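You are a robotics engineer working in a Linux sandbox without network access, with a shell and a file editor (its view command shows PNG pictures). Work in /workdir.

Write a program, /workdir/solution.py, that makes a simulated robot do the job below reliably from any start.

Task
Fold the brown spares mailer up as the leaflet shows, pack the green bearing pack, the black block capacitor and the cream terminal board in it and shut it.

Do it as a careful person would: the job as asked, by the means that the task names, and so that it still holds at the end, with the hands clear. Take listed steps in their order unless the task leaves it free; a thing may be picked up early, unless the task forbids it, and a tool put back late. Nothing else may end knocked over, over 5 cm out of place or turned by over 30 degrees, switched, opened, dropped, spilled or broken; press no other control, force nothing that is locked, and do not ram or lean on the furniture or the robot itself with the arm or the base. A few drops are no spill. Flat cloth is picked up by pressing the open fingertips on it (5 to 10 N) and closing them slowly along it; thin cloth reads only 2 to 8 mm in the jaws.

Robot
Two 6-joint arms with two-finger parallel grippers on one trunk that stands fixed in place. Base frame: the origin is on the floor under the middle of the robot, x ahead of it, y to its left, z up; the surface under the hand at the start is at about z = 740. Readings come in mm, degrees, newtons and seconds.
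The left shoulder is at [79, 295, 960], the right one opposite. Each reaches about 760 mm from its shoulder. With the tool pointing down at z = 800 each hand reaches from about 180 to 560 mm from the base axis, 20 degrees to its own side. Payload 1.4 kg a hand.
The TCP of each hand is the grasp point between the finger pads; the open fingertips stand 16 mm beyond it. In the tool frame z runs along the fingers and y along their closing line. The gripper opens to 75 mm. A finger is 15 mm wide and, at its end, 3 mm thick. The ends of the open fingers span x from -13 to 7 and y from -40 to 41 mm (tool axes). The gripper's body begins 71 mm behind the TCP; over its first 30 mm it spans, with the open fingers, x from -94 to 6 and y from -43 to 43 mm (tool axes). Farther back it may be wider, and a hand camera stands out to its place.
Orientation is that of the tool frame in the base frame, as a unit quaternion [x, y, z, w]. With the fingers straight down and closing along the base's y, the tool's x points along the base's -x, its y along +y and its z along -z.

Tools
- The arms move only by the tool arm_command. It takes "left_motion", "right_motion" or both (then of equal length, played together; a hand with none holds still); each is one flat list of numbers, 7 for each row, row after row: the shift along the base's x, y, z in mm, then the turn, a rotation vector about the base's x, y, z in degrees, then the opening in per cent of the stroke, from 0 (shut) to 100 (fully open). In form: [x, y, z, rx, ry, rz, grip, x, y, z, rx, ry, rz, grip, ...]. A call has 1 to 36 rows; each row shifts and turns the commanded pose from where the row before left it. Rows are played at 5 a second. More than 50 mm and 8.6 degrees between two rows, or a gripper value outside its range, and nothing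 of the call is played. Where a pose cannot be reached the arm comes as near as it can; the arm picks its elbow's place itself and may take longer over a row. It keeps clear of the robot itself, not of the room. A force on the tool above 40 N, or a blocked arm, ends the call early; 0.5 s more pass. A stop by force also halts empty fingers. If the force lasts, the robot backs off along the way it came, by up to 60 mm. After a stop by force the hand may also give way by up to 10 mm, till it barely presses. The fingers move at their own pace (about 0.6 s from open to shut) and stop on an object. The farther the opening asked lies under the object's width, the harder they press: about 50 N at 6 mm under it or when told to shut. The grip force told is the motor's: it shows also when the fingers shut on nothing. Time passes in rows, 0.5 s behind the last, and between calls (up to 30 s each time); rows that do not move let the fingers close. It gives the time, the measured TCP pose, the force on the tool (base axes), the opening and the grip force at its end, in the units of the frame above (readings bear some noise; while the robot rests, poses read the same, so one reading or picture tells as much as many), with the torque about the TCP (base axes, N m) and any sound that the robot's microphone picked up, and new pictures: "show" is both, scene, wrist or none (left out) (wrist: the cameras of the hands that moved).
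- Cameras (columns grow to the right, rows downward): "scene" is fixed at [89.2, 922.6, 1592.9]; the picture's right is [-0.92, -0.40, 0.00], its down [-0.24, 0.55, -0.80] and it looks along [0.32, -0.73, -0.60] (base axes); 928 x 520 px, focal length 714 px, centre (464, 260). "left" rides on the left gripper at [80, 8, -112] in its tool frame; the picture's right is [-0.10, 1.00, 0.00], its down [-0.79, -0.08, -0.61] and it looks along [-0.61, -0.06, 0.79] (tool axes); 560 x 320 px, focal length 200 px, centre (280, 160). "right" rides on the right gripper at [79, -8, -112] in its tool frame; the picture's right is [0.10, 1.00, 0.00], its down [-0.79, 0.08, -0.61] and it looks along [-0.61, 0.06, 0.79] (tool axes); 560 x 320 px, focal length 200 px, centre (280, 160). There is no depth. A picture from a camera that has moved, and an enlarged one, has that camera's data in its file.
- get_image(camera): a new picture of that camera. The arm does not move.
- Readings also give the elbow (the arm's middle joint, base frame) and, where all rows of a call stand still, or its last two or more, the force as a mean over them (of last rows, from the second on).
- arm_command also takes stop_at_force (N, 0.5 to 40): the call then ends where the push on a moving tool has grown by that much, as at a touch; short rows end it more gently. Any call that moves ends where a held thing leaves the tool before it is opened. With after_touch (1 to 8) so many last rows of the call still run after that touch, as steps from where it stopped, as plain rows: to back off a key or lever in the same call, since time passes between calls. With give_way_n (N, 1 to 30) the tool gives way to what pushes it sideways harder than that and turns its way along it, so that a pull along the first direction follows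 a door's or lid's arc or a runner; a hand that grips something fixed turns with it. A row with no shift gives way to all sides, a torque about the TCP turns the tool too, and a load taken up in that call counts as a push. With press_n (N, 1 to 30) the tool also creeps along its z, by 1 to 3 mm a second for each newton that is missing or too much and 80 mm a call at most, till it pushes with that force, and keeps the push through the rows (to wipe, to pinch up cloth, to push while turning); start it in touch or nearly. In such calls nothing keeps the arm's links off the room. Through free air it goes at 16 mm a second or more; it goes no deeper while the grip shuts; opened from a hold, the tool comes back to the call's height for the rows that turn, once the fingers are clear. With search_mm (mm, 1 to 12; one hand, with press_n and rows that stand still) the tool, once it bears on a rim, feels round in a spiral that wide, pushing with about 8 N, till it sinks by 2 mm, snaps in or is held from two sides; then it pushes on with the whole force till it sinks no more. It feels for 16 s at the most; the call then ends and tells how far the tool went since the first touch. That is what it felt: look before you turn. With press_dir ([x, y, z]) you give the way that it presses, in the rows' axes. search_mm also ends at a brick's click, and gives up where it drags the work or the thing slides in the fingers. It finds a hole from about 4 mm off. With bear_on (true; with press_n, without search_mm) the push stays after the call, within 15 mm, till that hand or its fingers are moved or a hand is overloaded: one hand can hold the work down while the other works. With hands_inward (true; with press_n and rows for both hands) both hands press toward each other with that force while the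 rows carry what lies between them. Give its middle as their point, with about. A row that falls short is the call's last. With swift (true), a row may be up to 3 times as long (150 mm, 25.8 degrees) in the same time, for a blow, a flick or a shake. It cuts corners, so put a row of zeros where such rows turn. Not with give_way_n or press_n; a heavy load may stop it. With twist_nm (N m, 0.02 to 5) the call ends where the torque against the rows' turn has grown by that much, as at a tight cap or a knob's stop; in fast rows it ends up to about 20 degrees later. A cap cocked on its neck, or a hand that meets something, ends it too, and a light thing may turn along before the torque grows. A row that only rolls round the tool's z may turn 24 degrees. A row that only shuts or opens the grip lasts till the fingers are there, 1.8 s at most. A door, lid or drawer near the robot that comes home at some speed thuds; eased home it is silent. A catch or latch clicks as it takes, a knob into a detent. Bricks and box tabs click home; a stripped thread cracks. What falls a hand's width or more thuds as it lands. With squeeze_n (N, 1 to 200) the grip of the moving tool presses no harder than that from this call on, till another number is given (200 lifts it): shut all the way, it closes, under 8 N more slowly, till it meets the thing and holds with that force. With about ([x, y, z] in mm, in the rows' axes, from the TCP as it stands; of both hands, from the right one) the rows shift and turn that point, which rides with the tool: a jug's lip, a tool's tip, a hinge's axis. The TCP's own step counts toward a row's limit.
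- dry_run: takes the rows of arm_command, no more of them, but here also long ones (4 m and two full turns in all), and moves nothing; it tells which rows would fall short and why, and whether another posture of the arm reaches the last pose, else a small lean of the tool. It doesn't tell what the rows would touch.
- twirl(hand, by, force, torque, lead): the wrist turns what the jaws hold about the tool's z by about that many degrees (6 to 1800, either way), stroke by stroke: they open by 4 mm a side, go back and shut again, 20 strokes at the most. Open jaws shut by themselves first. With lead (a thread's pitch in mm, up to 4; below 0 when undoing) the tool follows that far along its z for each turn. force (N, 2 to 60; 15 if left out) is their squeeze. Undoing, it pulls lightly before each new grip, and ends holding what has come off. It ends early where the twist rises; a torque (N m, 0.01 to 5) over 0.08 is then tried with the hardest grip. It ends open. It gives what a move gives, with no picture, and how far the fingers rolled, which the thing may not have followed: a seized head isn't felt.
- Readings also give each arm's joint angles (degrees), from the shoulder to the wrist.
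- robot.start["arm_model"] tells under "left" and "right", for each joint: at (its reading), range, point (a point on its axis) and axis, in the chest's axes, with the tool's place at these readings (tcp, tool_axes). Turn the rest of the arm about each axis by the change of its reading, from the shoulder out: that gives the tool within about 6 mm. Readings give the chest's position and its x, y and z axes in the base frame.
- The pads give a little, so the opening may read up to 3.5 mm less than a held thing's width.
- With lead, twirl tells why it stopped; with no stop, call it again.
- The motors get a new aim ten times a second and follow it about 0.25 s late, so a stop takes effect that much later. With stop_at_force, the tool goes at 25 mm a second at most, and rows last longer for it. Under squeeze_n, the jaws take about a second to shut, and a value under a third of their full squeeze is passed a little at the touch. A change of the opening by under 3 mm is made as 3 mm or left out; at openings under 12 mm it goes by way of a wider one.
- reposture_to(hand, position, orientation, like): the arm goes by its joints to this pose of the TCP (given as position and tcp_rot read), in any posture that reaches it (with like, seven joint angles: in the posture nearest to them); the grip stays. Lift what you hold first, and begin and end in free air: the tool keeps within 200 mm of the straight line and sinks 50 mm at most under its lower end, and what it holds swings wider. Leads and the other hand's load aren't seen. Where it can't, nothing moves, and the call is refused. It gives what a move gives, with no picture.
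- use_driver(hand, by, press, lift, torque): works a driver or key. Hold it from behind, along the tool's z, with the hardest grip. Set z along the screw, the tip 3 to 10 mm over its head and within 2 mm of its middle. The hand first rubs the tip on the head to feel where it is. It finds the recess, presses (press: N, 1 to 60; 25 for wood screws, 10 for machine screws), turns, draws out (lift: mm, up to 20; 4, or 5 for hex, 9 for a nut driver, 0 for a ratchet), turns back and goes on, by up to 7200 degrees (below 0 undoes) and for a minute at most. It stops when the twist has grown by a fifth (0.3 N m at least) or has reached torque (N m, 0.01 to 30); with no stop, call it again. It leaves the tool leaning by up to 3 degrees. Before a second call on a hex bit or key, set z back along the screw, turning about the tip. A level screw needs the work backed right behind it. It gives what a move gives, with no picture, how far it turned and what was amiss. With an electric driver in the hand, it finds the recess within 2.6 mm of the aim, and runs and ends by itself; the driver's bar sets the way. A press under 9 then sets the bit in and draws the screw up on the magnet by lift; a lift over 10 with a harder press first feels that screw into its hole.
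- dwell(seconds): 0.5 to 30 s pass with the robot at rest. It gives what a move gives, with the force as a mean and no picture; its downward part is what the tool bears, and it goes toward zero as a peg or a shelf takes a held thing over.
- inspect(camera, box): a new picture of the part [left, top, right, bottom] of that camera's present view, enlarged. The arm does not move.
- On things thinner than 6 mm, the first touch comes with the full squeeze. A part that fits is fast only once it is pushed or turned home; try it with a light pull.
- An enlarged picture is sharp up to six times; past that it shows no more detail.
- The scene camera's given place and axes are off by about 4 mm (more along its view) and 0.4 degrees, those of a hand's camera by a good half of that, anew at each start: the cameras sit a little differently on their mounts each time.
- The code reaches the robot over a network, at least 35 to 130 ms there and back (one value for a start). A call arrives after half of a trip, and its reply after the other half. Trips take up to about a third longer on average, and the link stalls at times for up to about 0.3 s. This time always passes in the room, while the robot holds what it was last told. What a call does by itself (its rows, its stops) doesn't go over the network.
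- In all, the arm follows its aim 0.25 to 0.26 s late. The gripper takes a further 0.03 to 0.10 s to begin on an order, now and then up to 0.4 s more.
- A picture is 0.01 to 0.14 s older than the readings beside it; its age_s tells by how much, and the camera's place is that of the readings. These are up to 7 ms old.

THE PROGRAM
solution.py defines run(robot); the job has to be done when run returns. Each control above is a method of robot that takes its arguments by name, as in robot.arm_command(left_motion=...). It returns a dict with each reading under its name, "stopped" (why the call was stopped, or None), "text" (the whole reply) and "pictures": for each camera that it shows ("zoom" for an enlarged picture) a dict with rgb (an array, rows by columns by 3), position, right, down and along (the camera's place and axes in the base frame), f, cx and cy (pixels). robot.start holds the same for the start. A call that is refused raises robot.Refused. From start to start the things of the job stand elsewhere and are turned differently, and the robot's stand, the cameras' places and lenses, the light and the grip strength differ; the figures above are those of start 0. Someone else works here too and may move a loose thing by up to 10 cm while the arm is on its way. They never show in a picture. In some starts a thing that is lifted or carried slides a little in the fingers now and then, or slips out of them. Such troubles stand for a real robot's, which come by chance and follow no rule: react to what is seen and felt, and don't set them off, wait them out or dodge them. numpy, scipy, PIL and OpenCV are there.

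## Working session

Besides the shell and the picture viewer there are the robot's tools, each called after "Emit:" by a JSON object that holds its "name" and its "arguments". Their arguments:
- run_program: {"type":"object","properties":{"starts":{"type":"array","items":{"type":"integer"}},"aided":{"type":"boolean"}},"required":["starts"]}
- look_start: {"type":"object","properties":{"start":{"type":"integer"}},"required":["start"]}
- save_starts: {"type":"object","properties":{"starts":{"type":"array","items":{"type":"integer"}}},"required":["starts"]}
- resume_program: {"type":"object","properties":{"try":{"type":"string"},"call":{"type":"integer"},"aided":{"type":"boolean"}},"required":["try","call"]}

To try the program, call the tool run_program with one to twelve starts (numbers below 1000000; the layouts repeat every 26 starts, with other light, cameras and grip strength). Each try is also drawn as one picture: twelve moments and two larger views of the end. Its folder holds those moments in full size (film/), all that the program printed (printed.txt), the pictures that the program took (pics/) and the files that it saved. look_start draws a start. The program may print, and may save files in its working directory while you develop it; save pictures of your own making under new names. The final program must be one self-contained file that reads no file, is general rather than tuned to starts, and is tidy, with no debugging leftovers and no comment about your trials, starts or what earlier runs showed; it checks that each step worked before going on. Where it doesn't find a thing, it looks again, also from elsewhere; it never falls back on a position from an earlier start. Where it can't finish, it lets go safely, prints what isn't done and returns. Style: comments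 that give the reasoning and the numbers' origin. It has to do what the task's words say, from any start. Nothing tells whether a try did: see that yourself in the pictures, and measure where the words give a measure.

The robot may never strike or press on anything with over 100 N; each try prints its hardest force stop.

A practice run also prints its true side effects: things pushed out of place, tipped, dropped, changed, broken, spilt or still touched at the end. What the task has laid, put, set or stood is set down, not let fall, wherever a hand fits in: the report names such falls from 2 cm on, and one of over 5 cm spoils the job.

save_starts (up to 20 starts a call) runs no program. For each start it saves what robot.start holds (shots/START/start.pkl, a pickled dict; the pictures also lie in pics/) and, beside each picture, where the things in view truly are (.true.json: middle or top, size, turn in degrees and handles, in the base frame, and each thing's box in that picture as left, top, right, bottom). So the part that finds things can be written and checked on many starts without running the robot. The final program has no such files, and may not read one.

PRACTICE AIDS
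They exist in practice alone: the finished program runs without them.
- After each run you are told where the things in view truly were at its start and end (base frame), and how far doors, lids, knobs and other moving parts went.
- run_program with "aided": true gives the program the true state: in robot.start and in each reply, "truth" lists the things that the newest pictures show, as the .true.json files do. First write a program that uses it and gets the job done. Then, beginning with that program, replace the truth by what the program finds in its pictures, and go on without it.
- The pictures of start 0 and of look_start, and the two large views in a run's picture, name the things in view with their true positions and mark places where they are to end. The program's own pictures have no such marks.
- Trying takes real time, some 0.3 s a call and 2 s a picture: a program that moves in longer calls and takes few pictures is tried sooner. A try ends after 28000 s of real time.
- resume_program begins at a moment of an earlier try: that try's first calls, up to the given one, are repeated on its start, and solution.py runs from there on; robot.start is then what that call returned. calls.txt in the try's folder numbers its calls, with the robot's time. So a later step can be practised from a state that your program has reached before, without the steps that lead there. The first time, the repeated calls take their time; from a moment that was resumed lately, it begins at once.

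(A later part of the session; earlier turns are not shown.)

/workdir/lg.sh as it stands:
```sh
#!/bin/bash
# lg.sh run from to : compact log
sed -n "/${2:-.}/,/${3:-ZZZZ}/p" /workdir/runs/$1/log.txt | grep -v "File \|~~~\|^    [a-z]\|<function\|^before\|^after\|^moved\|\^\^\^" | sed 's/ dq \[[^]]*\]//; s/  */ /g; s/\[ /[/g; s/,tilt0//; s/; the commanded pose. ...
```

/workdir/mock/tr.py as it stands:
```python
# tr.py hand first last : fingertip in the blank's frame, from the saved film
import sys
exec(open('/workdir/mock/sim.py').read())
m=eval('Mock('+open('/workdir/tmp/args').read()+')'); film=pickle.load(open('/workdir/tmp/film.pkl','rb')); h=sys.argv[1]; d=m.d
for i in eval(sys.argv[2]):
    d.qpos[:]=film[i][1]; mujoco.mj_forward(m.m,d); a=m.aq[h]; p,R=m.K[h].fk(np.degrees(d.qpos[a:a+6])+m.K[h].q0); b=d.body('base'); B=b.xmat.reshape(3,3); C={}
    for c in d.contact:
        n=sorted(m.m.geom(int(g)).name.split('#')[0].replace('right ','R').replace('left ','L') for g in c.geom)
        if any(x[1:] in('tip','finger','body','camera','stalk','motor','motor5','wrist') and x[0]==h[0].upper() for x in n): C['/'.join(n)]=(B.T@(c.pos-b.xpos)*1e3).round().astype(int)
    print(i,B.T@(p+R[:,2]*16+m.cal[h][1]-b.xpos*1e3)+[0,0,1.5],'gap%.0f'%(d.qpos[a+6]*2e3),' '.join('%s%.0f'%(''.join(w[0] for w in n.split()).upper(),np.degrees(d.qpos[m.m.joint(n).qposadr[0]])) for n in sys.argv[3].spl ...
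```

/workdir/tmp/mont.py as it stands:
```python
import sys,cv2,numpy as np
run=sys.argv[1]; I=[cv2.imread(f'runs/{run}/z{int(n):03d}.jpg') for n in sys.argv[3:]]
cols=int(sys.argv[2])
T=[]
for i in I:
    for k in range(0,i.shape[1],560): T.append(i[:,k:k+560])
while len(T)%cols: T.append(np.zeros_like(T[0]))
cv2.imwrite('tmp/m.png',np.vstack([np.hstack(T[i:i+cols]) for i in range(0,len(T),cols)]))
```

```bash
cd /workdir; for s in 3 10 14 16 17 19 20 21 23 24 25; do echo "== $s"; ./lg.sh 066_start$s 'CHECKPOINT s1' 'CHECKPOINT s2' | grep -E 'propped|rolled|pinched' | head -3| cut -c1-200; done; ./lg.sh 066_start20 'CHECKPOINT walls' 'CHECKPOINT s1' | cut -c1-200
```

```text
== 3
[propped] c280 t663 box(414,4,-88) RBE90 RIW32 ROW90 RWT60  r tip [74.7 -18.9 45.7] miss [-4.8 5. 4.4] F [-1.1 0.3 -3.6] gap 63.1
[rolled] c281 t666 box(413,6,-87) RIW73 RWT89  r tip [79. -20.4 20.9] miss [1.1 6.5 8.5] F [0.8 -0.4 -0.7] gap 32.8
[pinched] c282 t668 box(411,-5,-87) RIW98 RWT72  r tip [90.5 -23.6 20.8] miss [-5.5 9.6 7.2] F [0.4 -0.6 -0.2] gap 16.0
== 10
[propped] c277 t615 box(415,-1,-89) RBE89 RIW32 ROW89 RWT64  r tip [74.7 -20.6 44.1] miss [-4.8 6.7 6.1] F [-1.6 1. -4.2] gap 63.1
[rolled] c278 t618 box(416,2,-88) RIW64 RWT96  r tip [76.8 -19. 22.2] miss [3.3 5.1 7.2] F [1.1 -0.8 -0.3] gap 32.7
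[pinched] c279 t620 box(413,-8,-88) RIW97 ROW90 RWT73  r tip [88.7 -21. 22.4] miss [-3.7 7.1 5.6] F [0.5 -0.7 -0.5] gap 15.8
== 14
[propped] c243 t559 box(413,-9,-90) RBE89 RFE89 RIW29 ROW88 RWT67  r tip [75. -20.5 42.8] miss [-5.1 6.5 7.3] F [-1. 0.4 -3. ] gap 62.7
[rolled] c244 t562 box(414,-5,-91) RIW60 ROW90 RWT99  r tip [75.8 -19.1 22.9] miss [4.3 5.1 6.5] F [1.4 -0.9 0. ] gap 33.2
[pinched] c245 t564 box(411,-14,-89) RIW100 RWT72  r tip [88.4 -20.9 23.4] miss [-3.4 6.9 4.6] F [0.6 -1.1 0. ] gap 14.5
== 16
[propped] c288 t648 box(413,-0,-90) RFE90 RIW30 ROW90 RWT63  r tip [74.2 -17.5 45.3] miss [-4.3 3.6 4.8] F [-1.3 0.5 -3.7] gap 63.2
[rolled] c289 t651 box(413,3,-90) RIW60 RWT99  r tip [76.5 -18.2 23. ] miss [3.7 4.2 6.4] F [1.2 -1.2 0.7] gap 32.5
[pinched] c290 t653 box(410,-8,-89) RIW80 RWT84  r tip [88.1 -19.7 23.1] miss [-3.1 5.7 5. ] F [0.4 -0.8 -0.8] gap 20.5
== 17
[propped] c237 t565 box(414,7,-88) RBE90 RFE90 RIW27 ROW90 RWT67  r tip [73.4 -19.3 44.4] miss [-3.4 5.3 5.7] F [-1.7 1. -5.1] gap 62.8
[rolled] c238 t567 box(414,9,-87) RIW59 RWT99  r tip [75.9 -17.6 24.1] miss [4.2 3.6 5.3] F [1.2 -1.1 0. ] gap 31.8
[pinched] c239 t569 box(411,1,-86) RIW94 RWT75  r tip [87.3 -18.5 24.8] miss [-2.2 4.5 3.2] F [0.4 -0.5 -1.5] gap 16.4
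== 19
[propped] c259 t569 box(410,18,-89) RBE89 RFE89 RIW28 ROW88 RWT68  r tip [74.9 -21.1 43.5] miss [-5. 7.1 6.6] F [-2.5 1.6 -5.5] gap 63.1
[rolled] c260 t572 box(411,25,-89) RIW62 RWT98  r tip [74.5 -18.4 22.9] miss [5.6 4.4 6.5] F [1.6 -1.4 1.5] gap 31.2
[pinched] c261 t574 box(408,16,-87) RIW104 ROW90 RWT70  r tip [86.3 -19.3 22.8] miss [-1.3 5.4 5.2] F [0.9 -1.1 -0.3] gap 13.1
== 20
[propped] c271 t612 box(419,9,-88) RBE89 RFE89 RIW27 RLW81 ROW88 RWT67  r tip [73.9 -14.5 46.5] miss [-4. 0.5 3.6] F [-0.2 -0.4 -1.7] gap 62.9
[rolled] c272 t615 box(422,15,-90) lid2 RIW53 RLW113 ROW90 RWT99  r tip [74.6 -14.3 32.6] miss [5.5 0.4 -3.1] F [0.9 0.9 -5.6] gap 31.6
[pinched] c273 t617 box(421,13,-88) RIW72 RLW70 RWT90  r tip [78.9 -13.1 33.5] miss [6.1 -0.9 -5.5] F [0.1 2.2 -7.8] gap 17.7
== 21
[propped] c246 t562 box(417,14,-91) RBE89 RIW33 ROW88 RWT64  r tip [74.1 -20.6 43.2] miss [-4.2 6.6 6.9] F [-1.1 0.7 -4.1] gap 63.0
[rolled] c247 t564 box(417,17,-92) RFE90 RIW59 ROW90 RWT99  r tip [75.3 -18.6 23.5] miss [4.8 4.6 5.9] F [1.4 -0.7 -0.3] gap 33.0
[pinched] c248 t566 box(414,9,-90) RIW96 RWT74  r tip [87. -18.3 23.6] miss [-2. 4.3 4.4] F [0.9 -1.4 0.4] gap 16.0
== 23
[propped] c283 t633 box(407,-10,-92) RBE90 RFE90 RIW29 ROW90 RWT62  r tip [73.1 -18.7 46.1] miss [-3.2 4.7 4. ] F [-0.7 0.4 -3.4] gap 62.9
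[rolled] c284 t635 box(408,-5,-92) RIW60 RWT99  r tip [74.9 -18.1 24.8] miss [5.2 4.1 4.6] F [1.3 -0.3 -0.5] gap 31.9
[pinched] c285 t637 box(403,-14,-91) RIW98 RWT73  r tip [87.2 -19.3 26.3] miss [-2.2 5.4 1.7] F [0.4 0. -2. ] gap 14.7
== 24
[propped] c332 t745 box(410,9,-87) RIW25 ROW89 RWT68  r tip [74.8 -18.3 44.8] miss [-4.9 4.3 5.3] F [-0.8 0.1 -2.8] gap 63.1
[rolled] c333 t748 box(411,12,-88) RBE90 RIW58 RWT99  r tip [76.7 -17.2 25.6] miss [3.4 3.2 3.8] F [1. -0.7 -1. ] gap 32.4
[pinched] c334 t750 box(408,2,-86) RFE90 RIW80 RWT84  r tip [87.9 -18.5 25.4] miss [-2.9 4.5 2.6] F [0.2 -0.2 -2. ] gap 19.4
== 25
[propped] c303 t669 box(410,8,-89) RBE89 RFE89 RIW27 ROW88 RWT68  r tip [74. -18.1 44.5] miss [-4.1 4.1 5.6] F [-0.6 0.1 -3.1] gap 63.0
[rolled] c304 t672 box(410,13,-89) RIW62 RWT98  r tip [74.5 -16.9 24.9] miss [5.6 3. 4.5] F [1.4 -0.7 -0.6] gap 31.7
[pinched] c305 t674 box(406,3,-88) RIW87 ROW90 RWT80  r tip [84.8 -18.7 24.7] miss [0.2 4.7 3.3] F [0.5 0.1 -2.8] gap 18.2

CHECKPOINT walls call 162
== walls done, cpu 17
[flat] c164 t376 box(413,14,-88) BW71 FW85 RBE148  r tip [54.4 33.7 21.6] miss [-0.5 -0.5 0.5] F [-1. 1.1 -0.2] gap 0.0
[flat] c171 t391 box(428,25,-80) FW95 RBE87 RFE30  r tip [76.7 -39.4 11.8] miss [-22.7 6.2 10.2] F [-21.1 -1.5 -2.4] gap 0.0
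[look RFE RBE] c176 t404 box(434,26,-77) RFE19  share 0.92 (434,26,-77) RFE19 RBE87 FW85 BW71 lid-1 | d(0.4,0.7,0.1) FW-9 RLW-3 LFE+4 LIW+3
RETRY ['right front ear']
CHECKPOINT retry176 call 176
[look ] c183 t423 box(419,8,-88) FW85  share 0.92 (420,8,-89) FW89 BW71 lid-1 | d(1.3,-0.1,-0.5) FW+4 RLW-3 LIW+3
[flat] c188 t434 box(419,8,-88) FW77 RFE147  r tip [53.8 -33.3 24.1] miss [0.1 0.1 -2.1] F [-0.6 -0.6 -0.5] gap 0.0
[look RFE RBE] c193 t446 box(419,8,-88) RFE84  share 0.84 (420,7,-88) RFE83 RBE87 FW81 BW70 lid-1 | d(0.9,-0.3,-0.5) FW+4 RLW-3
lean 20 force 18.0 landed 5.1 1.2
slid 4 -4.0 1.4
gap 73.4 miss [-0.1 4.3 1.5]
[rolled] c201 t466 box(420,14,-89) BW74 RBE100 RFE99 RIW8  r tip [159.4 -10.2 19. ] miss [-1. 0.2 6.4] F [-0.1 -1. -12.1] gap 54.1
[look RIW] c206 t473 box(419,15,-90) BW76 RBE87 RFE84  share 0.85 (421,15,-90) RIW10 FW81 BW76 lid-1 | d(1.7,-0.1,-0.4) FW+4
[flat] c209 t483 box(419,15,-90) BW69 LBE149  l tip [54.1 35.5 23.6] miss [-0.1 -2.3 -1.6] F [-0.7 0.7 -0.7] gap 0.0
[flat] c215 t497 box(419,16,-90) LBE88 LFE148  l tip [54.9 -34.5 21.2] miss [-1. 1.3 0.8] F [-1.7 -0.7 -0.5] gap 0.0
[look LFE LBE] c220 t510 box(419,16,-90) LFE87  share 0.82 (420,15,-90) LFE89 LBE89 FW81 BW69 lid-1 | d(1.4,-1.1,-0.4) FW+3
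lean 20 force 18.0 landed 6.8 0.9
slid 6 -6.8 0.9
gap 73.4 miss [0.5 -4.4 0.5]
[rolled] c233 t533 box(423,6,-88) BW75 LBE101 LFE102 LIW9  l tip [155.8 -12.6 20.3] miss [-0.2 2.6 5. ] F [0.7 -0.2 -13.9] gap 55.1
[look LIW] c238 t540 box(423,5,-88) BW77 LBE88 LFE87  share 0.86 (424,5,-88) LIW9 FW78 BW78 lid-1 | d(0.8,0.1,-0.2) 
CHECKPOINT ears call 238
felt -0.5
[under] c248 t560 box(423,6,-88) FW86 LIW14 LOW4 LWT4  l tip [193. -15.6 7.4] miss [2. 1.6 -2. ] F [-1.1 0.4 -0.1] gap 0.0
[propped] c251 t573 box(420,6,-90) BW85 LFE89 LIW28 LOW89 LWT68  l tip [74.3 -18.8 42.6] miss [-4.4 4.8 7.6] F [-0.9 0.5 -3.2] gap 63.2
[rolled] c252 t576 box(418,1,-90) LBE90 LIW69 LWT93  l tip [77.5 -19.5 21.7] miss [2.6 5.5 7.7] F [1. -0.7 0.4] gap 31.6
[pinched] c253 t578 box(417,9,-89) BW83 LIW111 LWT69  l tip [89.9 -22.1 19.9] miss [-4.9 8.1 8.2] F [0.3 -0.6 -0.5] gap 9.2
[down -7] c254 t580 box(418,10,-90) LIW102 LOW90 LWT78  l tip [93.1 -21.2 19. ] miss [-6.1 7.2 8.4] F [1.7 -1.9 -1.1] gap 11.6
 !! 255 heard: click, click
[down -14] c255 t581 box(419,7,-90) LIW100 LWT80  l tip [91.6 -20.9 19. ] miss [-2.8 6.9 8.2] F [1.5 -1.8 0.9] gap 15.6
[look LOW] c261 t589 box(419,9,-88) BW87 FW87  share 0.90 (419,10,-88) LOW90 FW90 BW88 lid-2 | d(0.2,1.1,-0.4) FW+3 RFE+4 RBE+3 ROW-3 LFE+41 LWT+4
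CHECKPOINT s1 call 261
```

```bash
cd /workdir; cat lg.sh; for s in 3 10 13 14 16 17 19 20 21 23 24 25; do echo "== $s: $(./lg.sh 066_start$s 'CHECKPOINT placed' 'CHECKPOINT s2' | sed 's/share.*//' | grep -oE '(RLW|LLW|lid)-?[0-9]+|\] c[0-9]+.*propped|CHECKPOINT (ears|s1|walls)' | tr '\n' ' ')"; done; ls runs/066_start20 runs/066_start20/film | head -120 | tr '\n' ' '
```

```text
#!/bin/bash
# lg.sh run from to : compact log
sed -n "/${2:-.}/,/${3:-ZZZZ}/p" /workdir/runs/$1/log.txt | grep -v "File \|~~~\|^    [a-z]\|<function\|^before\|^after\|^moved\|\^\^\^" | sed 's/ dq \[[^]]*\]//; s/  */ /g; s/\[ /[/g; s/,tilt0//; s/; the commanded pose.*//; s/out of reach, approached as far as the arm can/OOR/' | awk '{ if ($0 ~ /^ (r|l) tip|^ share/) printf " %s", $0; else printf "\n%s", $0 } END {print ""}' | cut -c1-230
== 3: LLW16 LLW21 LLW28 LLW40 lid-4 LLW19 lid1 lid-11 lid-0 CHECKPOINT walls CHECKPOINT ears CHECKPOINT s1 
== 10: LLW20 LLW18 LLW24 LLW30 LLW40 lid-4 LLW19 lid1 lid-14 lid-0 CHECKPOINT walls CHECKPOINT ears CHECKPOINT s1 
== 13: RLW6 RLW45 RLW22 RLW28 lid-4 RLW40 lid1 RLW23 lid-12 lid-0 CHECKPOINT walls CHECKPOINT ears 
== 14: LLW16 LLW23 LLW25 LLW40 lid-4 LLW19 lid1 lid-14 lid-16 lid-4 CHECKPOINT walls CHECKPOINT ears CHECKPOINT s1 
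== 16: LLW16 LLW23 LLW30 LLW40 lid-2 LLW19 lid0 lid-12 lid-0 CHECKPOINT walls CHECKPOINT ears CHECKPOINT s1 
== 17: LLW15 LLW24 LLW39 lid-4 LLW19 lid-0 lid-15 lid-18 lid-5 CHECKPOINT walls CHECKPOINT ears CHECKPOINT s1 
== 19: LLW41 LLW17 LLW24 LLW26 LLW40 lid-6 LLW19 lid1 lid-12 lid-0 CHECKPOINT walls CHECKPOINT ears CHECKPOINT s1 
== 20: RLW44 RLW18 RLW23 RLW27 lid-6 RLW39 lid0 RLW20 lid-14 lid-0 CHECKPOINT walls CHECKPOINT ears CHECKPOINT s1 RLW81 lid2 RLW113 RLW70 lid-1 RLW82 RLW91 RLW108 RLW80 
== 21: LLW18 LLW23 LLW30 LLW39 lid-6 LLW19 lid-0 lid-16 lid-18 lid-6 CHECKPOINT walls CHECKPOINT ears CHECKPOINT s1 
== 23: LLW40 LLW18 LLW24 LLW29 LLW40 lid-5 LLW19 lid1 lid-14 lid-16 lid-4 CHECKPOINT walls CHECKPOINT ears CHECKPOINT s1 
== 24: LLW18 LLW23 LLW25 LLW40 lid-3 LLW19 lid1 lid-13 lid-0 CHECKPOINT walls CHECKPOINT ears CHECKPOINT s1 
== 25: LLW7 LLW47 LLW22 LLW25 LLW30 LLW40 lid-2 LLW23 lid1 lid-12 lid-0 CHECKPOINT walls CHECKPOINT ears CHECKPOINT s1 
runs/066_start20: back.pkl calls.txt ears.pkl film film.png log.txt look092.pkl look110.pkl look124.pkl look136.pkl look144.pkl look147.pkl look162.pkl look176.pkl look183.pkl look193.pkl look206.pkl look220.pkl look238.pkl look261.pkl look282.pkl look289.pkl look298.pkl look305.pkl look314.pkl look322.pkl look331.pkl pics placed.pkl printed.txt prised.pkl retry176.pkl retry282.pkl retry298.pkl retry314.pkl retry331.pkl s1.pkl solution.py spotb017.pkl spotb034.pkl spotb046.pkl spotc017.pkl spotc019.pkl spotc031.pkl spotg017.pkl spotg049.pkl spotg058.pkl survey017.pkl trace.pkl walls.pkl wing.pkl z019.jpg z031.jpg z034.jpg z046.jpg z049.jpg z058.jpg z092.jpg z110.jpg z124.jpg z136.jpg z144.jpg z147.jpg z162.jpg z176.jpg z183.jpg z193.jpg z206.jpg z220.jpg z238.jpg z261.jpg z282.jpg z289.jpg z298.jpg z305.jpg z314.jpg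 z322.jpg z331.jpg z334.jpg  runs/066_start20/film: 00_0s.png 01_25s.png 02_95s.png 03_122s.png 04_164s.png 05_190s.png 06_254s.png 07_331s.png 08_404s.png 09_510s.png 10_718s.png 11_784s.png 
```

```bash
cd /workdir; sed -n 120,306p src/g_parts.py; cat t/mock.py; cat mk.sh; cat t/m1.py
```

```text
                width = part.size[int(abs(sin(bearing - part.yaw)) < 0.7)]
                print('   opening', arm.opening, width)  #d
                if -14 < arm.opening - width < 4 + 50 * abs(sin(2 * (bearing - part.yaw))):
                    arm.source, width = (p, axes), arm.opening + 1.5
                    arm.to(by=(32 + 42 * boxed) * Z, speed=80)
                    if boxed:
                        arm.to(self.box.frame(arm).at(170, -12, 82))
                    return bearing, lean, width, off
            arm.wait(3, OPEN).to(by=(50 + 25 * boxed) * Z)
            sought = False
        raise Stuck(f"the {part.name} could not be picked up")

    def lower(self, arm, p, axes, width):
        """Lower the held part to 7 mm over its place. Gives the height by which it hangs up."""
        self.play()
        if arm.opening > width - 8:
            arm.to(p + 7 * Z, axes, speed=70)
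            self.play()
            if arm.miss()[2] > -6:
                self.settle(arm, 2, 2)
        if arm.opening < width - 8:
            raise Dropped("a part slipped from the fingers")
        return -arm.miss()[2]

    def set_down(self, arm, p, axes, width, slide=0):
        """Let the held part bear on what is under it, slide it along and let go."""
        self.lower(arm, p, axes, width)
        arm.to(p - Z, speed=30).to(push=-2 * Z)
        if np.any(slide):
            self.slide_part(arm, p - Z + slide, unit(slide))
        arm.wait(1).to().wait(2, width + 9)
        arm.source = None

    def slide_part(self, arm, p, way):
        """A part slides under about 1 N, and each one that it meets takes as much again."""
        for force in (1.2, 2, 2.8):
            arm.to(p, push=force * way - Z, speed=25).wait(1)
            self.play()
            print('   slid, short by %.1f' % (arm.miss() @ way))  #d
            if arm.miss() @ way < 1.5:
                break

    def shift_part(self, arm, part, costs):
        """Lay a part at the cheapest of the table's places that this hand reaches, if it can be
        turned so that it can later be packed from there."""
        if not (held := self.pick(arm, part, range(4), LEANS)):
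            raise Stuck(f"the {part.name} is out of reach")
        taken, lean, width, _ = held
        laid = copy.copy(part)
        laid.floor, options = TABLE, []
        for cell in np.argsort(costs, axis=None)[:400:20]:
            laid.centre = self.table.grid.reshape(-1, 3)[cell, :2]
            inward = np.angle(complex(*(arm.points[0][:2] - laid.centre)), deg=True)
            for bearing in inward + np.array([0, 22, -22, 45, -45, 70, -70]):
                p, axes = grip_pose(laid.centre, TABLE, bearing, lean)
                if arm.reaches(p, axes) and arm.reaches(p + 50 * Z, axes):
                    laid.yaw = part.yaw + bearing - taken
                    packable = any(arm.reaches(*grip_pose(laid.centre, TABLE, laid.yaw + 90 * quarter, PACKING_LEAN), 10)
                                   for quarter in across_length(part))
                    options.append((not packable, len(options), p, axes, laid.centre, laid.yaw))
            if options:
                break
        else:
            options = [(True, 0, *grip_pose(part.centre, part.floor, taken, lean), part.centre, part.yaw)]
        _, _, p, axes, part.centre, part.yaw = min(options)
        part.floor = self.floor_at(part.centre)
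        arm.swing(p + 35 * Z, axes)
        self.set_down(arm, p, axes, width)
        arm.to(by=50 * Z, gap=min(OPEN, width + 20)).wait(2)
        self.play()
        seen = self.close_up(arm, part)
        self.lift(arm, 110)
        if not seen:
            self.find(part)

    def parking_costs(self, arm, part, goal):
        """How ill each place on the table suits a part while the mailer is placed and folded."""
        table, places = self.table, self.table.places
        centroids = np.linspace(complex(*self.box.centre) + heading(self.box.yaw) * CENTROID,
                                goal + heading(-90) * CENTROID, 5)
        # How far to the side the hands pass low over the table while they fold, with a part's radius.
        swept = np.interp(places.real - HOME, [40, 70, 195, 225, 265, 300], [355, 330, 330, 265, 265, 150])
        reach = np.abs(places - complex(*arm.points[0][:2]))
        lacks = [(8, 48 - table.room), (8, table.edge + 40 - places.real), (8, 255 - places.real),
                 (5, 50 - table.distance(table.under(self.box))),
                 (1, 280 - np.abs(places[..., None] - centroids).min(2)),
                 (3, swept + (places - goal).imag * arm.side),
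                 (1, reach - 500), (5, reach - 590), (5, 230 - reach)]
        lacks += [(5, 85 - np.abs(places - complex(*other.centre)))
                  for other in self.parts if other is not part]
        return sum(weight * np.maximum(lack, 0) for weight, lack in lacks)

    def hand_for(self, part):
        """The hand on the part's side, unless only the other one reaches it."""
        near = self.left if part.centre[1] > 0 else self.right
        return near if self.grips(near, part, range(4), LEANS) else self.other(near)

    def park(self, goal):
        """Move the parts off the blank and out of the way of its turning and folding."""
        for _ in range(7):
            gains = []
            for part in self.parts:
                arm = self.hand_for(part)
                costs = self.parking_costs(arm, part, goal)
                now = self.table.at(costs, complex(*part.centre))
                costs = costs + 0.05 * np.abs(self.table.places - complex(*part.centre))
                gains.append((now - costs.min(), arm, part, costs))
            gain, arm, part, costs = max(gains, key=lambda option: option[0])
            print('   gains', [round(g[0]) for g in gains], 'best', round(costs.min()))  #d
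            if gain < 30:
                return
            if not self.attempt(self.shift_part, arm, part, costs):
                self.find(part)

    def in_box(self, part):
        """A part's outline in the mailer's frame."""
        outline = corners(part.size) @ turn(Z, part.yaw).T + [*(part.centre - self.box.centre), 0]
        return outline @ turn(Z, self.box.yaw)

    def packed(self, part):
        return (np.abs(self.in_box(part).mean(0)[:2]) < (75, 50)).all()

    def pack_part(self, part, side, middle):
        """The parts lie across the box in a row. The first goes to `middle`; the others are lowered
        halfway between it and a side wall, then slid to their end of the row, clear of the wings."""
        arm = self.hand_for(part)
        f, box = self.box.frame(arm), self.box.frame(self.right)
        if not (held := self.pick(arm, part, across_length(part), [PACKING_LEAN])):
            self.shift_part(arm, part, np.abs(self.table.places - complex(*f.at(200, 10, 0)[:2])))
            if not (held := self.pick(arm, part, across_length(part), [PACKING_LEAN])):
                raise OutOfReach(f"the {part.name} lies the wrong way round")
        _, _, width, off = held
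        x, slide, floor = middle, 0, TABLE + CARD
        if side:
            taken = [side * self.in_box(other)[:, 0] for other in self.parts if other is not part and self.packed(other)]
            near, far = side * np.max(taken), side * INSIDE
            x = (near + far) / 2
            slide = -side * max(0, side * x + part.size[1] / 2 - ROW)
            if abs(far - near) < part.size[1] + 4:      # no room on the floor, but enough for two layers
                x, slide, floor = np.clip(x, -40, 40), 0, floor + 20
        here = f.axes.T @ (arm.pose(arm.wanted)[0] - f.origin)
        outward = self.box.yaw + (0 if arm.side > 0 else 180)
        p, axes = grip_pose(box.at(x - arm.side * off, -3, 0)[:2], floor, outward, PACKING_LEAN)
        arm.to(f.at(max(here[0], 200), here[1], here[2])).swing(f.at(190, -12, here[2]), axes)
        arm.to(f.at(150, -12, 82))
        for _ in range(3):
            arm.to(np.r_[p[:2], TABLE + 82] + f.way(0, -5, 0))
            self.settle(arm, 3, 2)
            hang = self.lower(arm, p, axes, width)
            print('   hang', hang)  #d
            if hang < 6:
                break
            aside = 4 * side * (1 if hang < 25 else -1)     # off its neighbour, or off the wall
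            p, x, slide = p + box.way(aside, 0, 0), x + aside, slide - aside
        else:
            raise Stopped(f"the {part.name} doesn't go in")
        self.set_down(arm, p, axes, width, box.way(slide, 0, 0))
        p = p + box.way(slide, 0, 0)
        for last in (False, False, True):
            part.centre, part.yaw, part.floor = box.at(x + slide, -3, 0)[:2], self.box.yaw + 90, floor
            arm.to(p + f.way(0, -3, 75), speed=80).wait(2)
            self.play()
            self.close_up(arm, part)
            out = np.max(side * self.in_box(part)[:, 0]) - ROW
            print('   out', out)  #d
            if out < 4.5 or last:
                break
            arm.to(p + 3 * Z, speed=70).wait(4, 0)
            p = p - box.way(side * out, 0, 0)
            self.slide_part(arm, p, box.way(-side, 0, 0))
            arm.to().wait(2, width + 9)
        self.lift(arm, 130)

    def pack(self):
        """A part that slipped is picked up again, from the table or, if that can be done, from the box."""
        left, first, right = sorted(self.parts, key=lambda part: -part.centre[1])
        for part, side in ((first, 0), (left, -1), (right, 1)):
            was_in = False
            for _ in range(7):
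                if not (laid := self.attempt(self.pack_part, part, side, (left.size[1] - right.size[1]) / 2)):
                    self.find(part)
                self.look()
                if self.packed(part) and (laid or was_in):
                    break
                was_in = self.packed(part)
            else:
                raise Stuck(f"the {part.name} could not be packed")
def mockjob(robot):
    job=Job.__new__(Job); rb=Counted(robot); Rig.__init__(job, rb); job.parts=[]; job.goal=400+0j; job.free=set(NAMES[1:])
    for a in job.arms: a.offset=np.array(robot.cal[a.name][0]); a.shift=np.array(robot.cal[a.name][1])
    SAG[:]=0; PLAY[:]=0
    job.box=true_box(job)
    def look(job,*a,**k): job.stand_by(); job.box=true_box(job); tell(job,'look'); print('    hits',robot.report())
    Job.look=look
    def pr(job,arm,tag='',pic=()): probe(job,arm,tag+' f%d'%len(robot.film)) if job.play() is None else 0; print('    hits',robot.report())
    Job.probe=pr
    global save,print
    save=lambda *a:None; print=builtins.print
    job.stand_by()
    return job
#!/bin/bash
# mk.sh main.py "mock args"
cd /workdir; cat src/[a-z]_*.py src/dev.py $1 > tmp/s1.py; OMP_NUM_THREADS=1 timeout 550 python3 mock/go.py "$2" tmp/s1.py
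def run(robot):
    job=mockjob(robot); robot.trace=None
    job.attempt(job.roll_side,job.left,True); job.look(); print(robot.near())
```

```bash
cd /workdir; ./lg.sh 066_start13 'CHECKPOINT walls' | cut -c1-230 | head -80
```

```text
CHECKPOINT walls call 157
== walls done, cpu 14
[flat] c160 t365 box(410,6,-87) BW96 FW88 RBE22  r tip [67.7 63.8 37.4] miss [-13.8 -30.6 -15.4] F [-4.5 -2.6 -2.4] gap 0.0
[flat] c166 t379 box(401,2,-93) BW63 FW71 RBE-1  r tip [44.3 -67.4 17.7] miss [9.7 34.2 4.3] F [2.7 -5.7 0.7] gap 0.0
[look RFE RBE] c171 t392 box(402,2,-93)   share 0.90 (402,1,-93) RFE-15 RBE-2 FW68 BW59 lid1 | d(0.3,-0.5,0.2) FW-3 BW-4
RETRY ['right front ear', 'right back ear']
CHECKPOINT retry171 call 171
[look ] c178 t415 box(409,2,-91) FW88  share 0.80 (409,1,-91) FW71 BW62 lid1 | d(-0.1,-0.6,0.3) FW-17 RFE+4 LFE+4
[flat] c181 t424 box(409,2,-91) BW70 RBE146  r tip [55. 37.1 24.4] miss [-1. -4. -2.4] F [-1.5 1.1 -0.2] gap 0.0
[flat] c185 t438 box(409,2,-91) FW79 RBE86 RFE149  r tip [53.5 -33.3 22.7] miss [0.5 0.1 -0.7] F [-0.5 -0.5 -0.5] gap 0.0
[look RFE RBE] c190 t450 box(409,2,-91) RFE86  share 0.88 (409,3,-91) RFE81 RBE86 FW70 BW70 lid0 | d(0.2,0.7,0.3) FW-9 RFE-5 LFE+4
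lean 20 force 18.0 landed 4.7 1.5
slid 7 -2.6 1.1
gap 74.0 miss [3.1 2.6 -0. ]
[rolled] c204 t475 box(406,6,-89) FW93 RBE92 RFE111 RIW3  r tip [154.4 -2.6 22.4] miss [5.3 -7.4 3. ] F [-0.9 -0.7 -9. ] gap 54.5
[look RIW] c209 t482 box(404,9,-91) BW74 FW84 RBE86 RFE86 RWT2  share 0.87 (404,8,-91) RIW6 FW71 BW74 lid-0 | d(0.2,-0.6,0.1) FW-13 RFE-4 RIW+3 LFE+4
RETRY ['right inner wall']
CHECKPOINT retry209 call 209
[look ] c217 t499 box(415,1,-91) FW88  share 0.88 (415,-0,-91) FW75 BW73 lid-0 | d(0.3,-0.9,0.3) FW-13 RFE-3 LFE+3
lean 20 force 20.0 landed 4.1 1.5
slid 4 -1.6 1.4
gap 73.5 miss [1. 2.4 0.4]
 !! 228 stopped in row 8 (right hand): the force on the tool passed its limit at 40 N (the readings are from after the stop)
TROUBLE Stopped('stopped in row 8 (right hand): the force on the tool passed its limit at 40 N (the readings are from after the stop)
[look RIW] c236 t528 box(413,13,-93) BW73 RIW9 RWT0  share 0.91 (413,11,-93) RIW10 FW78 BW74 lid-1 | d(0.3,-1.6,0.0) FW-9 RFE-4 LFE+3
[flat] c241 t541 box(413,13,-93) BW71 LBE144  l tip [56.2 34.5 23.8] miss [-2.3 -1.3 -1.8] F [-1.9 1.3 -0.3] gap 0.0
[flat] c244 t553 box(413,13,-93) FW78 LBE85 LFE153  l tip [55.6 -35.3 22. ] miss [-1.6 1.8 -0.5] F [-2.6 0.8 -0.3] gap 0.0
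[look LFE LBE] c249 t566 box(413,13,-93) LFE87  share 0.94 (415,12,-93) LFE87 LBE86 FW76 BW71 lid-1 | d(2.3,-0.8,0.0) 
lean 20 force 18.0 landed 5.8 1.1
slid 5 -1.9 1.3
gap 73.5 miss [2. -3.7 1.2]
[rolled] c261 t589 box(416,7,-92) BW78 LBE97 LFE100 LIW8  l tip [158.6 -12. 17.8] miss [1.9 2. 7.6] F [0.8 -0.5 -12.9] gap 50.3
[look LIW] c266 t596 box(416,7,-92) BW79 LBE85 LFE87 LWT2  share 0.96 (417,7,-91) LIW8 FW78 BW80 lid-2 | d(1.2,0.1,0.6) 
CHECKPOINT ears call 266
felt 7.3
[under] c274 t613 box(416,7,-92) FW88 LIW6 LWT0  l tip [209.9 -9.5 10.6] miss [-14.9 -4.5 2.5] F [-9.1 2.8 -3.1] gap 0.0
[propped] c280 t628 box(407,10,-95) BW81 LIW28 LWT3  l tip [78.4 -27.2 34.3] miss [-8.5 13.2 15.8] F [0.2 -0.3 0.1] gap 62.9
[rolled] c281 t631 box(407,10,-95)   l tip [84. -27.6 15.5] miss [-3.9 13.6 13.9] F [0.5 -0.5 2.1] gap 32.5
[pinched] c282 t633 box(407,10,-95) FW86 LFE86  l tip [91.6 -27.5 18. ] miss [-6.6 13.6 10. ] F [-0. 0.4 -1.8] gap 7.2
[down -7] c283 t635 box(405,11,-94) FW87 LFE89  l tip [91.1 -31. 15.8] miss [-4.1 17.1 11.6] F [2.7 -0.7 0.3] gap 5.1
[down -14] c284 t636 box(406,10,-95) LFE88  l tip [92.9 -28.8 16.4] miss [-4.1 14.8 10.8] F [1.8 -0.7 1.8] gap 9.5
[down -21] c285 t638 box(408,9,-96,tilt1) FW89 LFE86  l tip [94.2 -25.1 18. ] miss [-3.6 11.1 9.1] F [0.7 -0.7 2.1] gap 14.2
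[look LOW] c291 t646 box(404,15,-94) BW78 FW86 LFE87  share 0.89 (403,14,-94) LOW2 FW80 BW78 lid-2 | d(-0.2,-0.8,0.1) FW-7 LWT+6 LIW-13
RETRY side 0
CHECKPOINT retry291 call 291
[look ] c298 t669 box(412,2,-91) BW75 FW88  share 0.94 (413,1,-91) FW88 BW76 lid-2 | d(1.7,-0.6,0.5) ROW-3 LWT+7 LIW-11
felt 0.4
[under] c305 t685 box(412,2,-91)   l tip [190.9 -16.8 11.6] miss [4.1 2.8 -5.3] F [-0.3 0.4 -0. ] gap 0.0
[propped] c311 t701 box(391,-34,-93,tilt1) BW77 LFE74 LOW18  l tip [84.1 -26.3 36.8] miss [-14.1 12.3 13.3] F [-2.5 0.7 -1.2] gap 62.4
[rolled] c312 t704 box(393,-59,-93,tilt7) LFE57 LIW58 LOW28 LWT14  l tip [77.2 -17.5 22.2] miss [3. 3.5 7.2] F [1.1 -1.2 0. ] gap 33.1
[pinched] c313 t706 box(390,-52,-92) BW80 LFE69 LIW51 LOW19 LWT23  l tip [89.8 -22.4 23.6] miss [-4.8 8.5 4.4] F [-0.2 0.7 -3.6] gap 11.1
[down -7] c314 t708 box(388,-52,-92,tilt1) LIW39 LOW5 LWT59  l tip [94.5 -24.5 11.6] miss [-7.6 10.5 15.8] F [1.6 -2. -1.8] gap 4.4
[down -14] c315 t709 box(388,-52,-92,tilt2) LWT66  l tip [93.7 -24.1 10.8] miss [-4.9 10.1 16.4] F [1.6 -2. -1.1] gap 4.4
[down -21] c316 t710 box(387,-51,-93,tilt1) LFE72 LIW36 LOW3 LWT76  l tip [93.6 -24.3 10.7] miss [-3.1 10.3 16.4] F [1.5 -1.2 -2.3] gap 4.2
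[look LOW] c322 t718 box(383,-54,-92) BW76 FW73 LIW29 LOW11 LWT38  share 0.93 (386,-55,-92) LOW9 FW70 BW76 lid-2 | d(3.5,-0.9,0.5) FW-3 LFE+16 LBE+3 LWT+40 LIW-41
[look LOW] c325 t718 box(383,-54,-92)   share 0.92 (388,-55,-92) LOW9 FW69 BW77 lid-2 | d(5.2,-0.5,0.4) FW-4 RLW-3 LFE+15 LBE+5 LWT+43 LIW-46
RETRY side 0
CHECKPOINT retry325 call 325
[look ] c332 t768 box(417,-6,-92) FW88  share 0.90 (417,-6,-91) FW88 BW76 lid-2 | d(0.3,-0.1,0.8) LBE+5 LWT+41 LIW-43
[look ] c335 t768 box(417,-6,-92)   share 0.89 (418,-6,-91) FW69 BW75 lid-1 | d(0.9,0.1,0.9) FW-19 RFE-71 LFE+13 LBE+5 LWT+41 LIW-44
lean 20 force 18.0 landed 5.3 1.1
slid 5 -1.8 1.2
gap 69.2 miss [2.7 -3.3 1.2]
[rolled] c346 t791 box(417,-6,-91) FW92 LBE88 LFE109 LIW33 LOW4 LWT43  l tip [157.1 -9.9 20.2] miss [3.5 -0.1 5.2] F [-0.6 -0. -8.9] gap 48.9
[look LIW] c351 t797 box(417,-7,-91) FW88 LBE85 LFE87 LIW30 LOW8 LWT38  share 0.91 (417,-8,-91) LIW-6 FW87 BW77 lid-2 | d(0.7,-0.9,0.3) LBE+5 LWT+35 LIW-36
RETRY ['left inner wall']
CHECKPOINT retry351 call 351
lean 20 force 20.0 landed 5.7 1.0
slid 5 -4.0 1.1
gap 69.4 miss [2.2 -3.2 1.5]
[rolled] c362 t823 box(417,-7,-91) FW92 LBE96 LFE121 LIW36 LOW1 LWT47  l tip [152. -9.5 16.3] miss [7.2 -0.5 8.1] F [0.3 -0.1 -10.6] gap 49.4
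[look LIW] c367 t830 box(416,-8,-90) FW86 LBE85 LFE87 LIW30 LOW7 LWT38  share 0.91 (417,-9,-90) LIW7 FW86 BW78 lid-2 | d(1.8,-0.6,-0.1) LBE+5 LOW-4 LWT+29 LIW-22
RETRY ['left inner wall']
CHECKPOINT retry367 call 367
lean 20 force 22.0 landed 6.2 1.1
slid 5 -5.6 1.2
gap 69.8 miss [4.8 -5. 2.7]
[rolled] c379 t849 box(416,-8,-90) FW90 LBE94 LFE121 LIW37 LOW0 LWT48  l tip [150.4 -12. 14.6] miss [8.1 2. 9. ] F [1.1 -0. -12.6] gap 49.7
[look LIW] c384 t856 box(416,-9,-90) BW78 FW87 LBE85 LFE87 LIW30 LOW7 LWT38  share 0.90 (417,-9,-89) LIW10 FW87 BW79 lid-2 | d(1.0,0.1,0.7) LBE+5 LOW-3 LWT+26 LIW-19
```

```bash
cd /workdir; cat tmp/tr.py; python3 tmp/tr.py 066_start13 262 285
```

```text
import pickle,sys,numpy as np
np.set_printoptions(precision=1,suppress=True,linewidth=200)
def trace(run):
    o=[]
    with open(f'/workdir/runs/{run}/trace.pkl','rb') as f:
        while 1:
            try: o.append(pickle.load(f))
            except EOFError: return o
if __name__=='__main__':
    a,b=int(sys.argv[2]),int(sys.argv[3])
    for n,k,kw,r in trace(sys.argv[1]):
        if a<=n<=b:
            for h in('left','right'):
                if h+'_motion' in kw: print(n,h[0],len(kw[h+'_motion'])//7,'p',np.array(r[h+'_position']),'F',np.array(r[h+'_wrist_force']),'q',np.delete(r[h+'_joint angles'],2),'gap',r[h+'_finger_gap'],(r['stopped'] or '')[:50])
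262 l 16 p [399.1 197.6 825.5] F [ 5.6 -2.5 -1.1] q [ 15.   17.1 122.7  17.7  89.8  13.8] gap 75.0 
263 l 10 p [ 296.8  220.4 1048.5] F [-1.2 -0.2 -3.6] q [ 15.8 -10.   97.5  76.4  76.8 -37.1] gap 75.0 
267 l 18 p [331.7  86.7 790.8] F [1.1 2.1 2.7] q [ 25.5  18.9 147.1 -27.4  62.5  -2.1] gap 0.0 
267 r 18 p [404.8 -26.2 753. ] F [-3.2 -1.8 20. ] q [ 36.4  38.4 112.2   1.7  94.9  42.6] gap 0.0 
268 l 20 p [405.2 242.4 753.1] F [-4.4 -1.3  4.5] q [-13.9  43.8 123.6  -4.2  34.9   5.2] gap 0.0 
269 l 4 p [407.4 240.6 752.6] F [-5.1 -1.4 14.9] q [-13.8  44.6 123.1  -4.9  34.1   6.6] gap 0.0 
270 l 2 p [407.2 240.5 759.3] F [ 3.2 -0.2 -4.7] q [-13.8  43.2 123.2  -3.6  34.    6.2] gap 0.0 
271 l 1 p [405.4 236.7 756.6] F [0.1 1.1 3.9] q [-13.1  43.4 123.7  -4.4  34.6   6.3] gap 0.0 
272 l 1 p [404.1 239.2 752.6] F [0.5 1.2 3. ] q [-13.3  43.6 124.   -4.9  35.5   6.3] gap 0.0 
273 l 1 p [406.9 240.5 753.7] F [ 0.1 -1.6 -2.8] q [-13.4  43.5 123.8  -5.2  35.5   6. ] gap 0.0 
274 l 3 p [409.8 228.4 754.6] F [ 0.1 10.2 -2.1] q [-10.8  41.9 126.9 -11.9  38.1  11.1] gap 0.0 
275 l 36 p [389.6  92.  785.9] F [ 4.3 -1.3 -3.9] q [ 20.3  26.6 137.7 -25.2  70.7  37.9] gap 62.9 
275 r 36 p [ 408.4 -151.9  827.9] F [-6.5  3.4  2.1] q [ 0.1 45.5 99.8 36.4 28.6  3.6] gap 0.0 
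276 r 12 p [513.5 -70.7 787.9] F [ 6.9 -0.4 -2.9] q [ 8.1 67.5 74.5 10.5 21.4 32.2] gap 0.0 
277 r 1 p [518.6 -73.4 787.6] F [ 8.3 -0.7 -3.4] q [ 7.7 67.5 74.5  9.1 21.9 33.3] gap 0.0 
278 r 1 p [510.6 -78.  780.7] F [ 8.4  1.4 -5.1] q [ 7.3 67.4 76.6  9.1 21.9 33.3] gap 0.0 
279 r 1 p [510.8 -75.3 782.4] F [-0.5  0.5 -4.4] q [ 7.6 67.4 76.   9.4 21.7 32.8] gap 0.0 
280 r 5 p [481.6 -72.7 782.1] F [ 8.  -0.8 -5.5] q [ 8.4 62.7 87.6  1.1 21.7 34.5] gap 0.0 
281 l 10 p [387.3  85.6 772.2] F [-4.9  5.7  2.3] q [ 41.4  34.4 112.6  15.4 117.1  31.3] gap 32.5 
282 l 6 p [389.1  97.1 774.6] F [ 2.6 -3.  -3.7] q [ 36.1  28.6 122.3   3.9 108.   30.2] gap 7.2 
283 l 3 p [384.6  94.3 772.2] F [-2.9  6.8  9.1] q [ 38.4  31.1 117.7  10.6 111.6  30.2] gap 5.1 
284 l 2 p [386.7  94.4 773. ] F [-2.1  7.9  9.2] q [ 40.4  34.2 112.4  17.1 116.8  30.7] gap 9.5 
285 l 2 p [390.1  93.8 774.5] F [-2.2  8.5  9.7] q [ 42.3  37.7 106.8  23.4 122.3  31.1] gap 14.2 
```

```bash
cd /workdir; python3 tmp/mont.py 066_start13 1 157 266 291; ./lg.sh 066_start13 . 'CHECKPOINT placed' | cut -c1-200 | tail -22
```

```text
[pinched] c402 t896 box(408,-10,-94,tilt1) FW83 LBE90 LFE90 LIW53 LOW-3 LWT115  l tip [92.3 -24.9 22.6] miss [-7.3 11. 5.5] F [-0.9 2. -6.5] gap 17.7
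[down -7] c403 t898 box(408,-10,-94) LIW60 LOW-0 LWT108  l tip [91.1 -24.9 20.2] miss [-4.1 10.9 7.1] F [1.7 1. -8.2] gap 11.7
[down -14] c404 t899 box(408,-10,-94)   l tip [87.6 -25.3 20. ] miss [1.3 11.3 7.2] F [2.4 0.5 -3.6] gap 9.9
[down -21] c405 t900 box(407,-10,-93) FW85 LIW57 LOW-2 LWT111  l tip [89.3 -25.3 19.9] miss [1.2 11.4 7.1] F [1.6 0.6 -0.7] gap 13.8
[look LOW] c411 t909 box(411,-9,-87) BW78 FW80 LBE85 LFE87 LIW33 LOW10 LWT69  share 0.93 (412,-10,-87) LOW9 FW83 BW78 lid-2 | d(1.1,-1.4,0.1) FW+4 RWT+3 LWT-9 LIW+9
RETRY side 0
CHECKPOINT retry411 call 411
felt 0.3
[under] c419 t934 box(411,-9,-87) BW77 FW88  l tip [189.5 -19.6 9.1] miss [5.5 5.7 -2.9] F [1.1 -0.3 0.4] gap 0.0
[propped] c422 t948 box(405,-9,-91) BW81 LBE96 LFE96 LIW50 LOW2 LWT119  l tip [75. -20.9 41.1] miss [-5.1 7. 9. ] F [1.8 -1.2 1.2] gap 62.8
[rolled] c423 t951 box(404,-10,-91) FW86 LBE93 LFE93 LWT116  l tip [80.6 -23.5 20.9] miss [-0.5 9.5 8.5] F [0.8 0.5 -1.3] gap 32.8
[pinched] c424 t953 box(404,-9,-91) FW84 LBE90 LFE90 LIW61 LOW-1 LWT108  l tip [93.5 -25.3 21.4] miss [-8.5 11.3 6.6] F [-0.4 0.9 -3.6] gap 14.7
[down -7] c425 t954 box(404,-9,-91) LIW65 LWT105  l tip [89.2 -26. 21. ] miss [-2.1 12. 6.3] F [2.3 0.5 -4.8] gap 5.5
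[down -14] c426 t955 box(403,-9,-90) FW86  l tip [90.5 -27. 20.4] miss [-1.7 13. 6.8] F [2. 0.5 -1.4] gap 9.4
[down -21] c427 t956 box(403,-9,-90) LIW64  l tip [92. -26.2 20. ] miss [-1.5 12.2 7.1] F [1.3 0.6 -0.8] gap 14.0
[look LOW] c433 t965 box(406,-7,-86) BW78 FW82 LBE85 LFE87 LIW35 LOW10 LWT69  share 0.92 (406,-7,-86) LOW9 FW82 BW78 lid-2 | d(0.0,-0.0,0.4) RWT+3 LWT-10 LIW+8
RETRY side 0
CHECKPOINT retry433 call 433
Traceback (most recent call last):
<run_path>.Stuck: the left side wall did not latch

[failed] c436 t965 box(406,-7,-86)   r tip [196.5 -120. 298.2] miss [0.2 -3.1 -7.5] F [-0.2 -0.8 -0.7] gap 74.8
```

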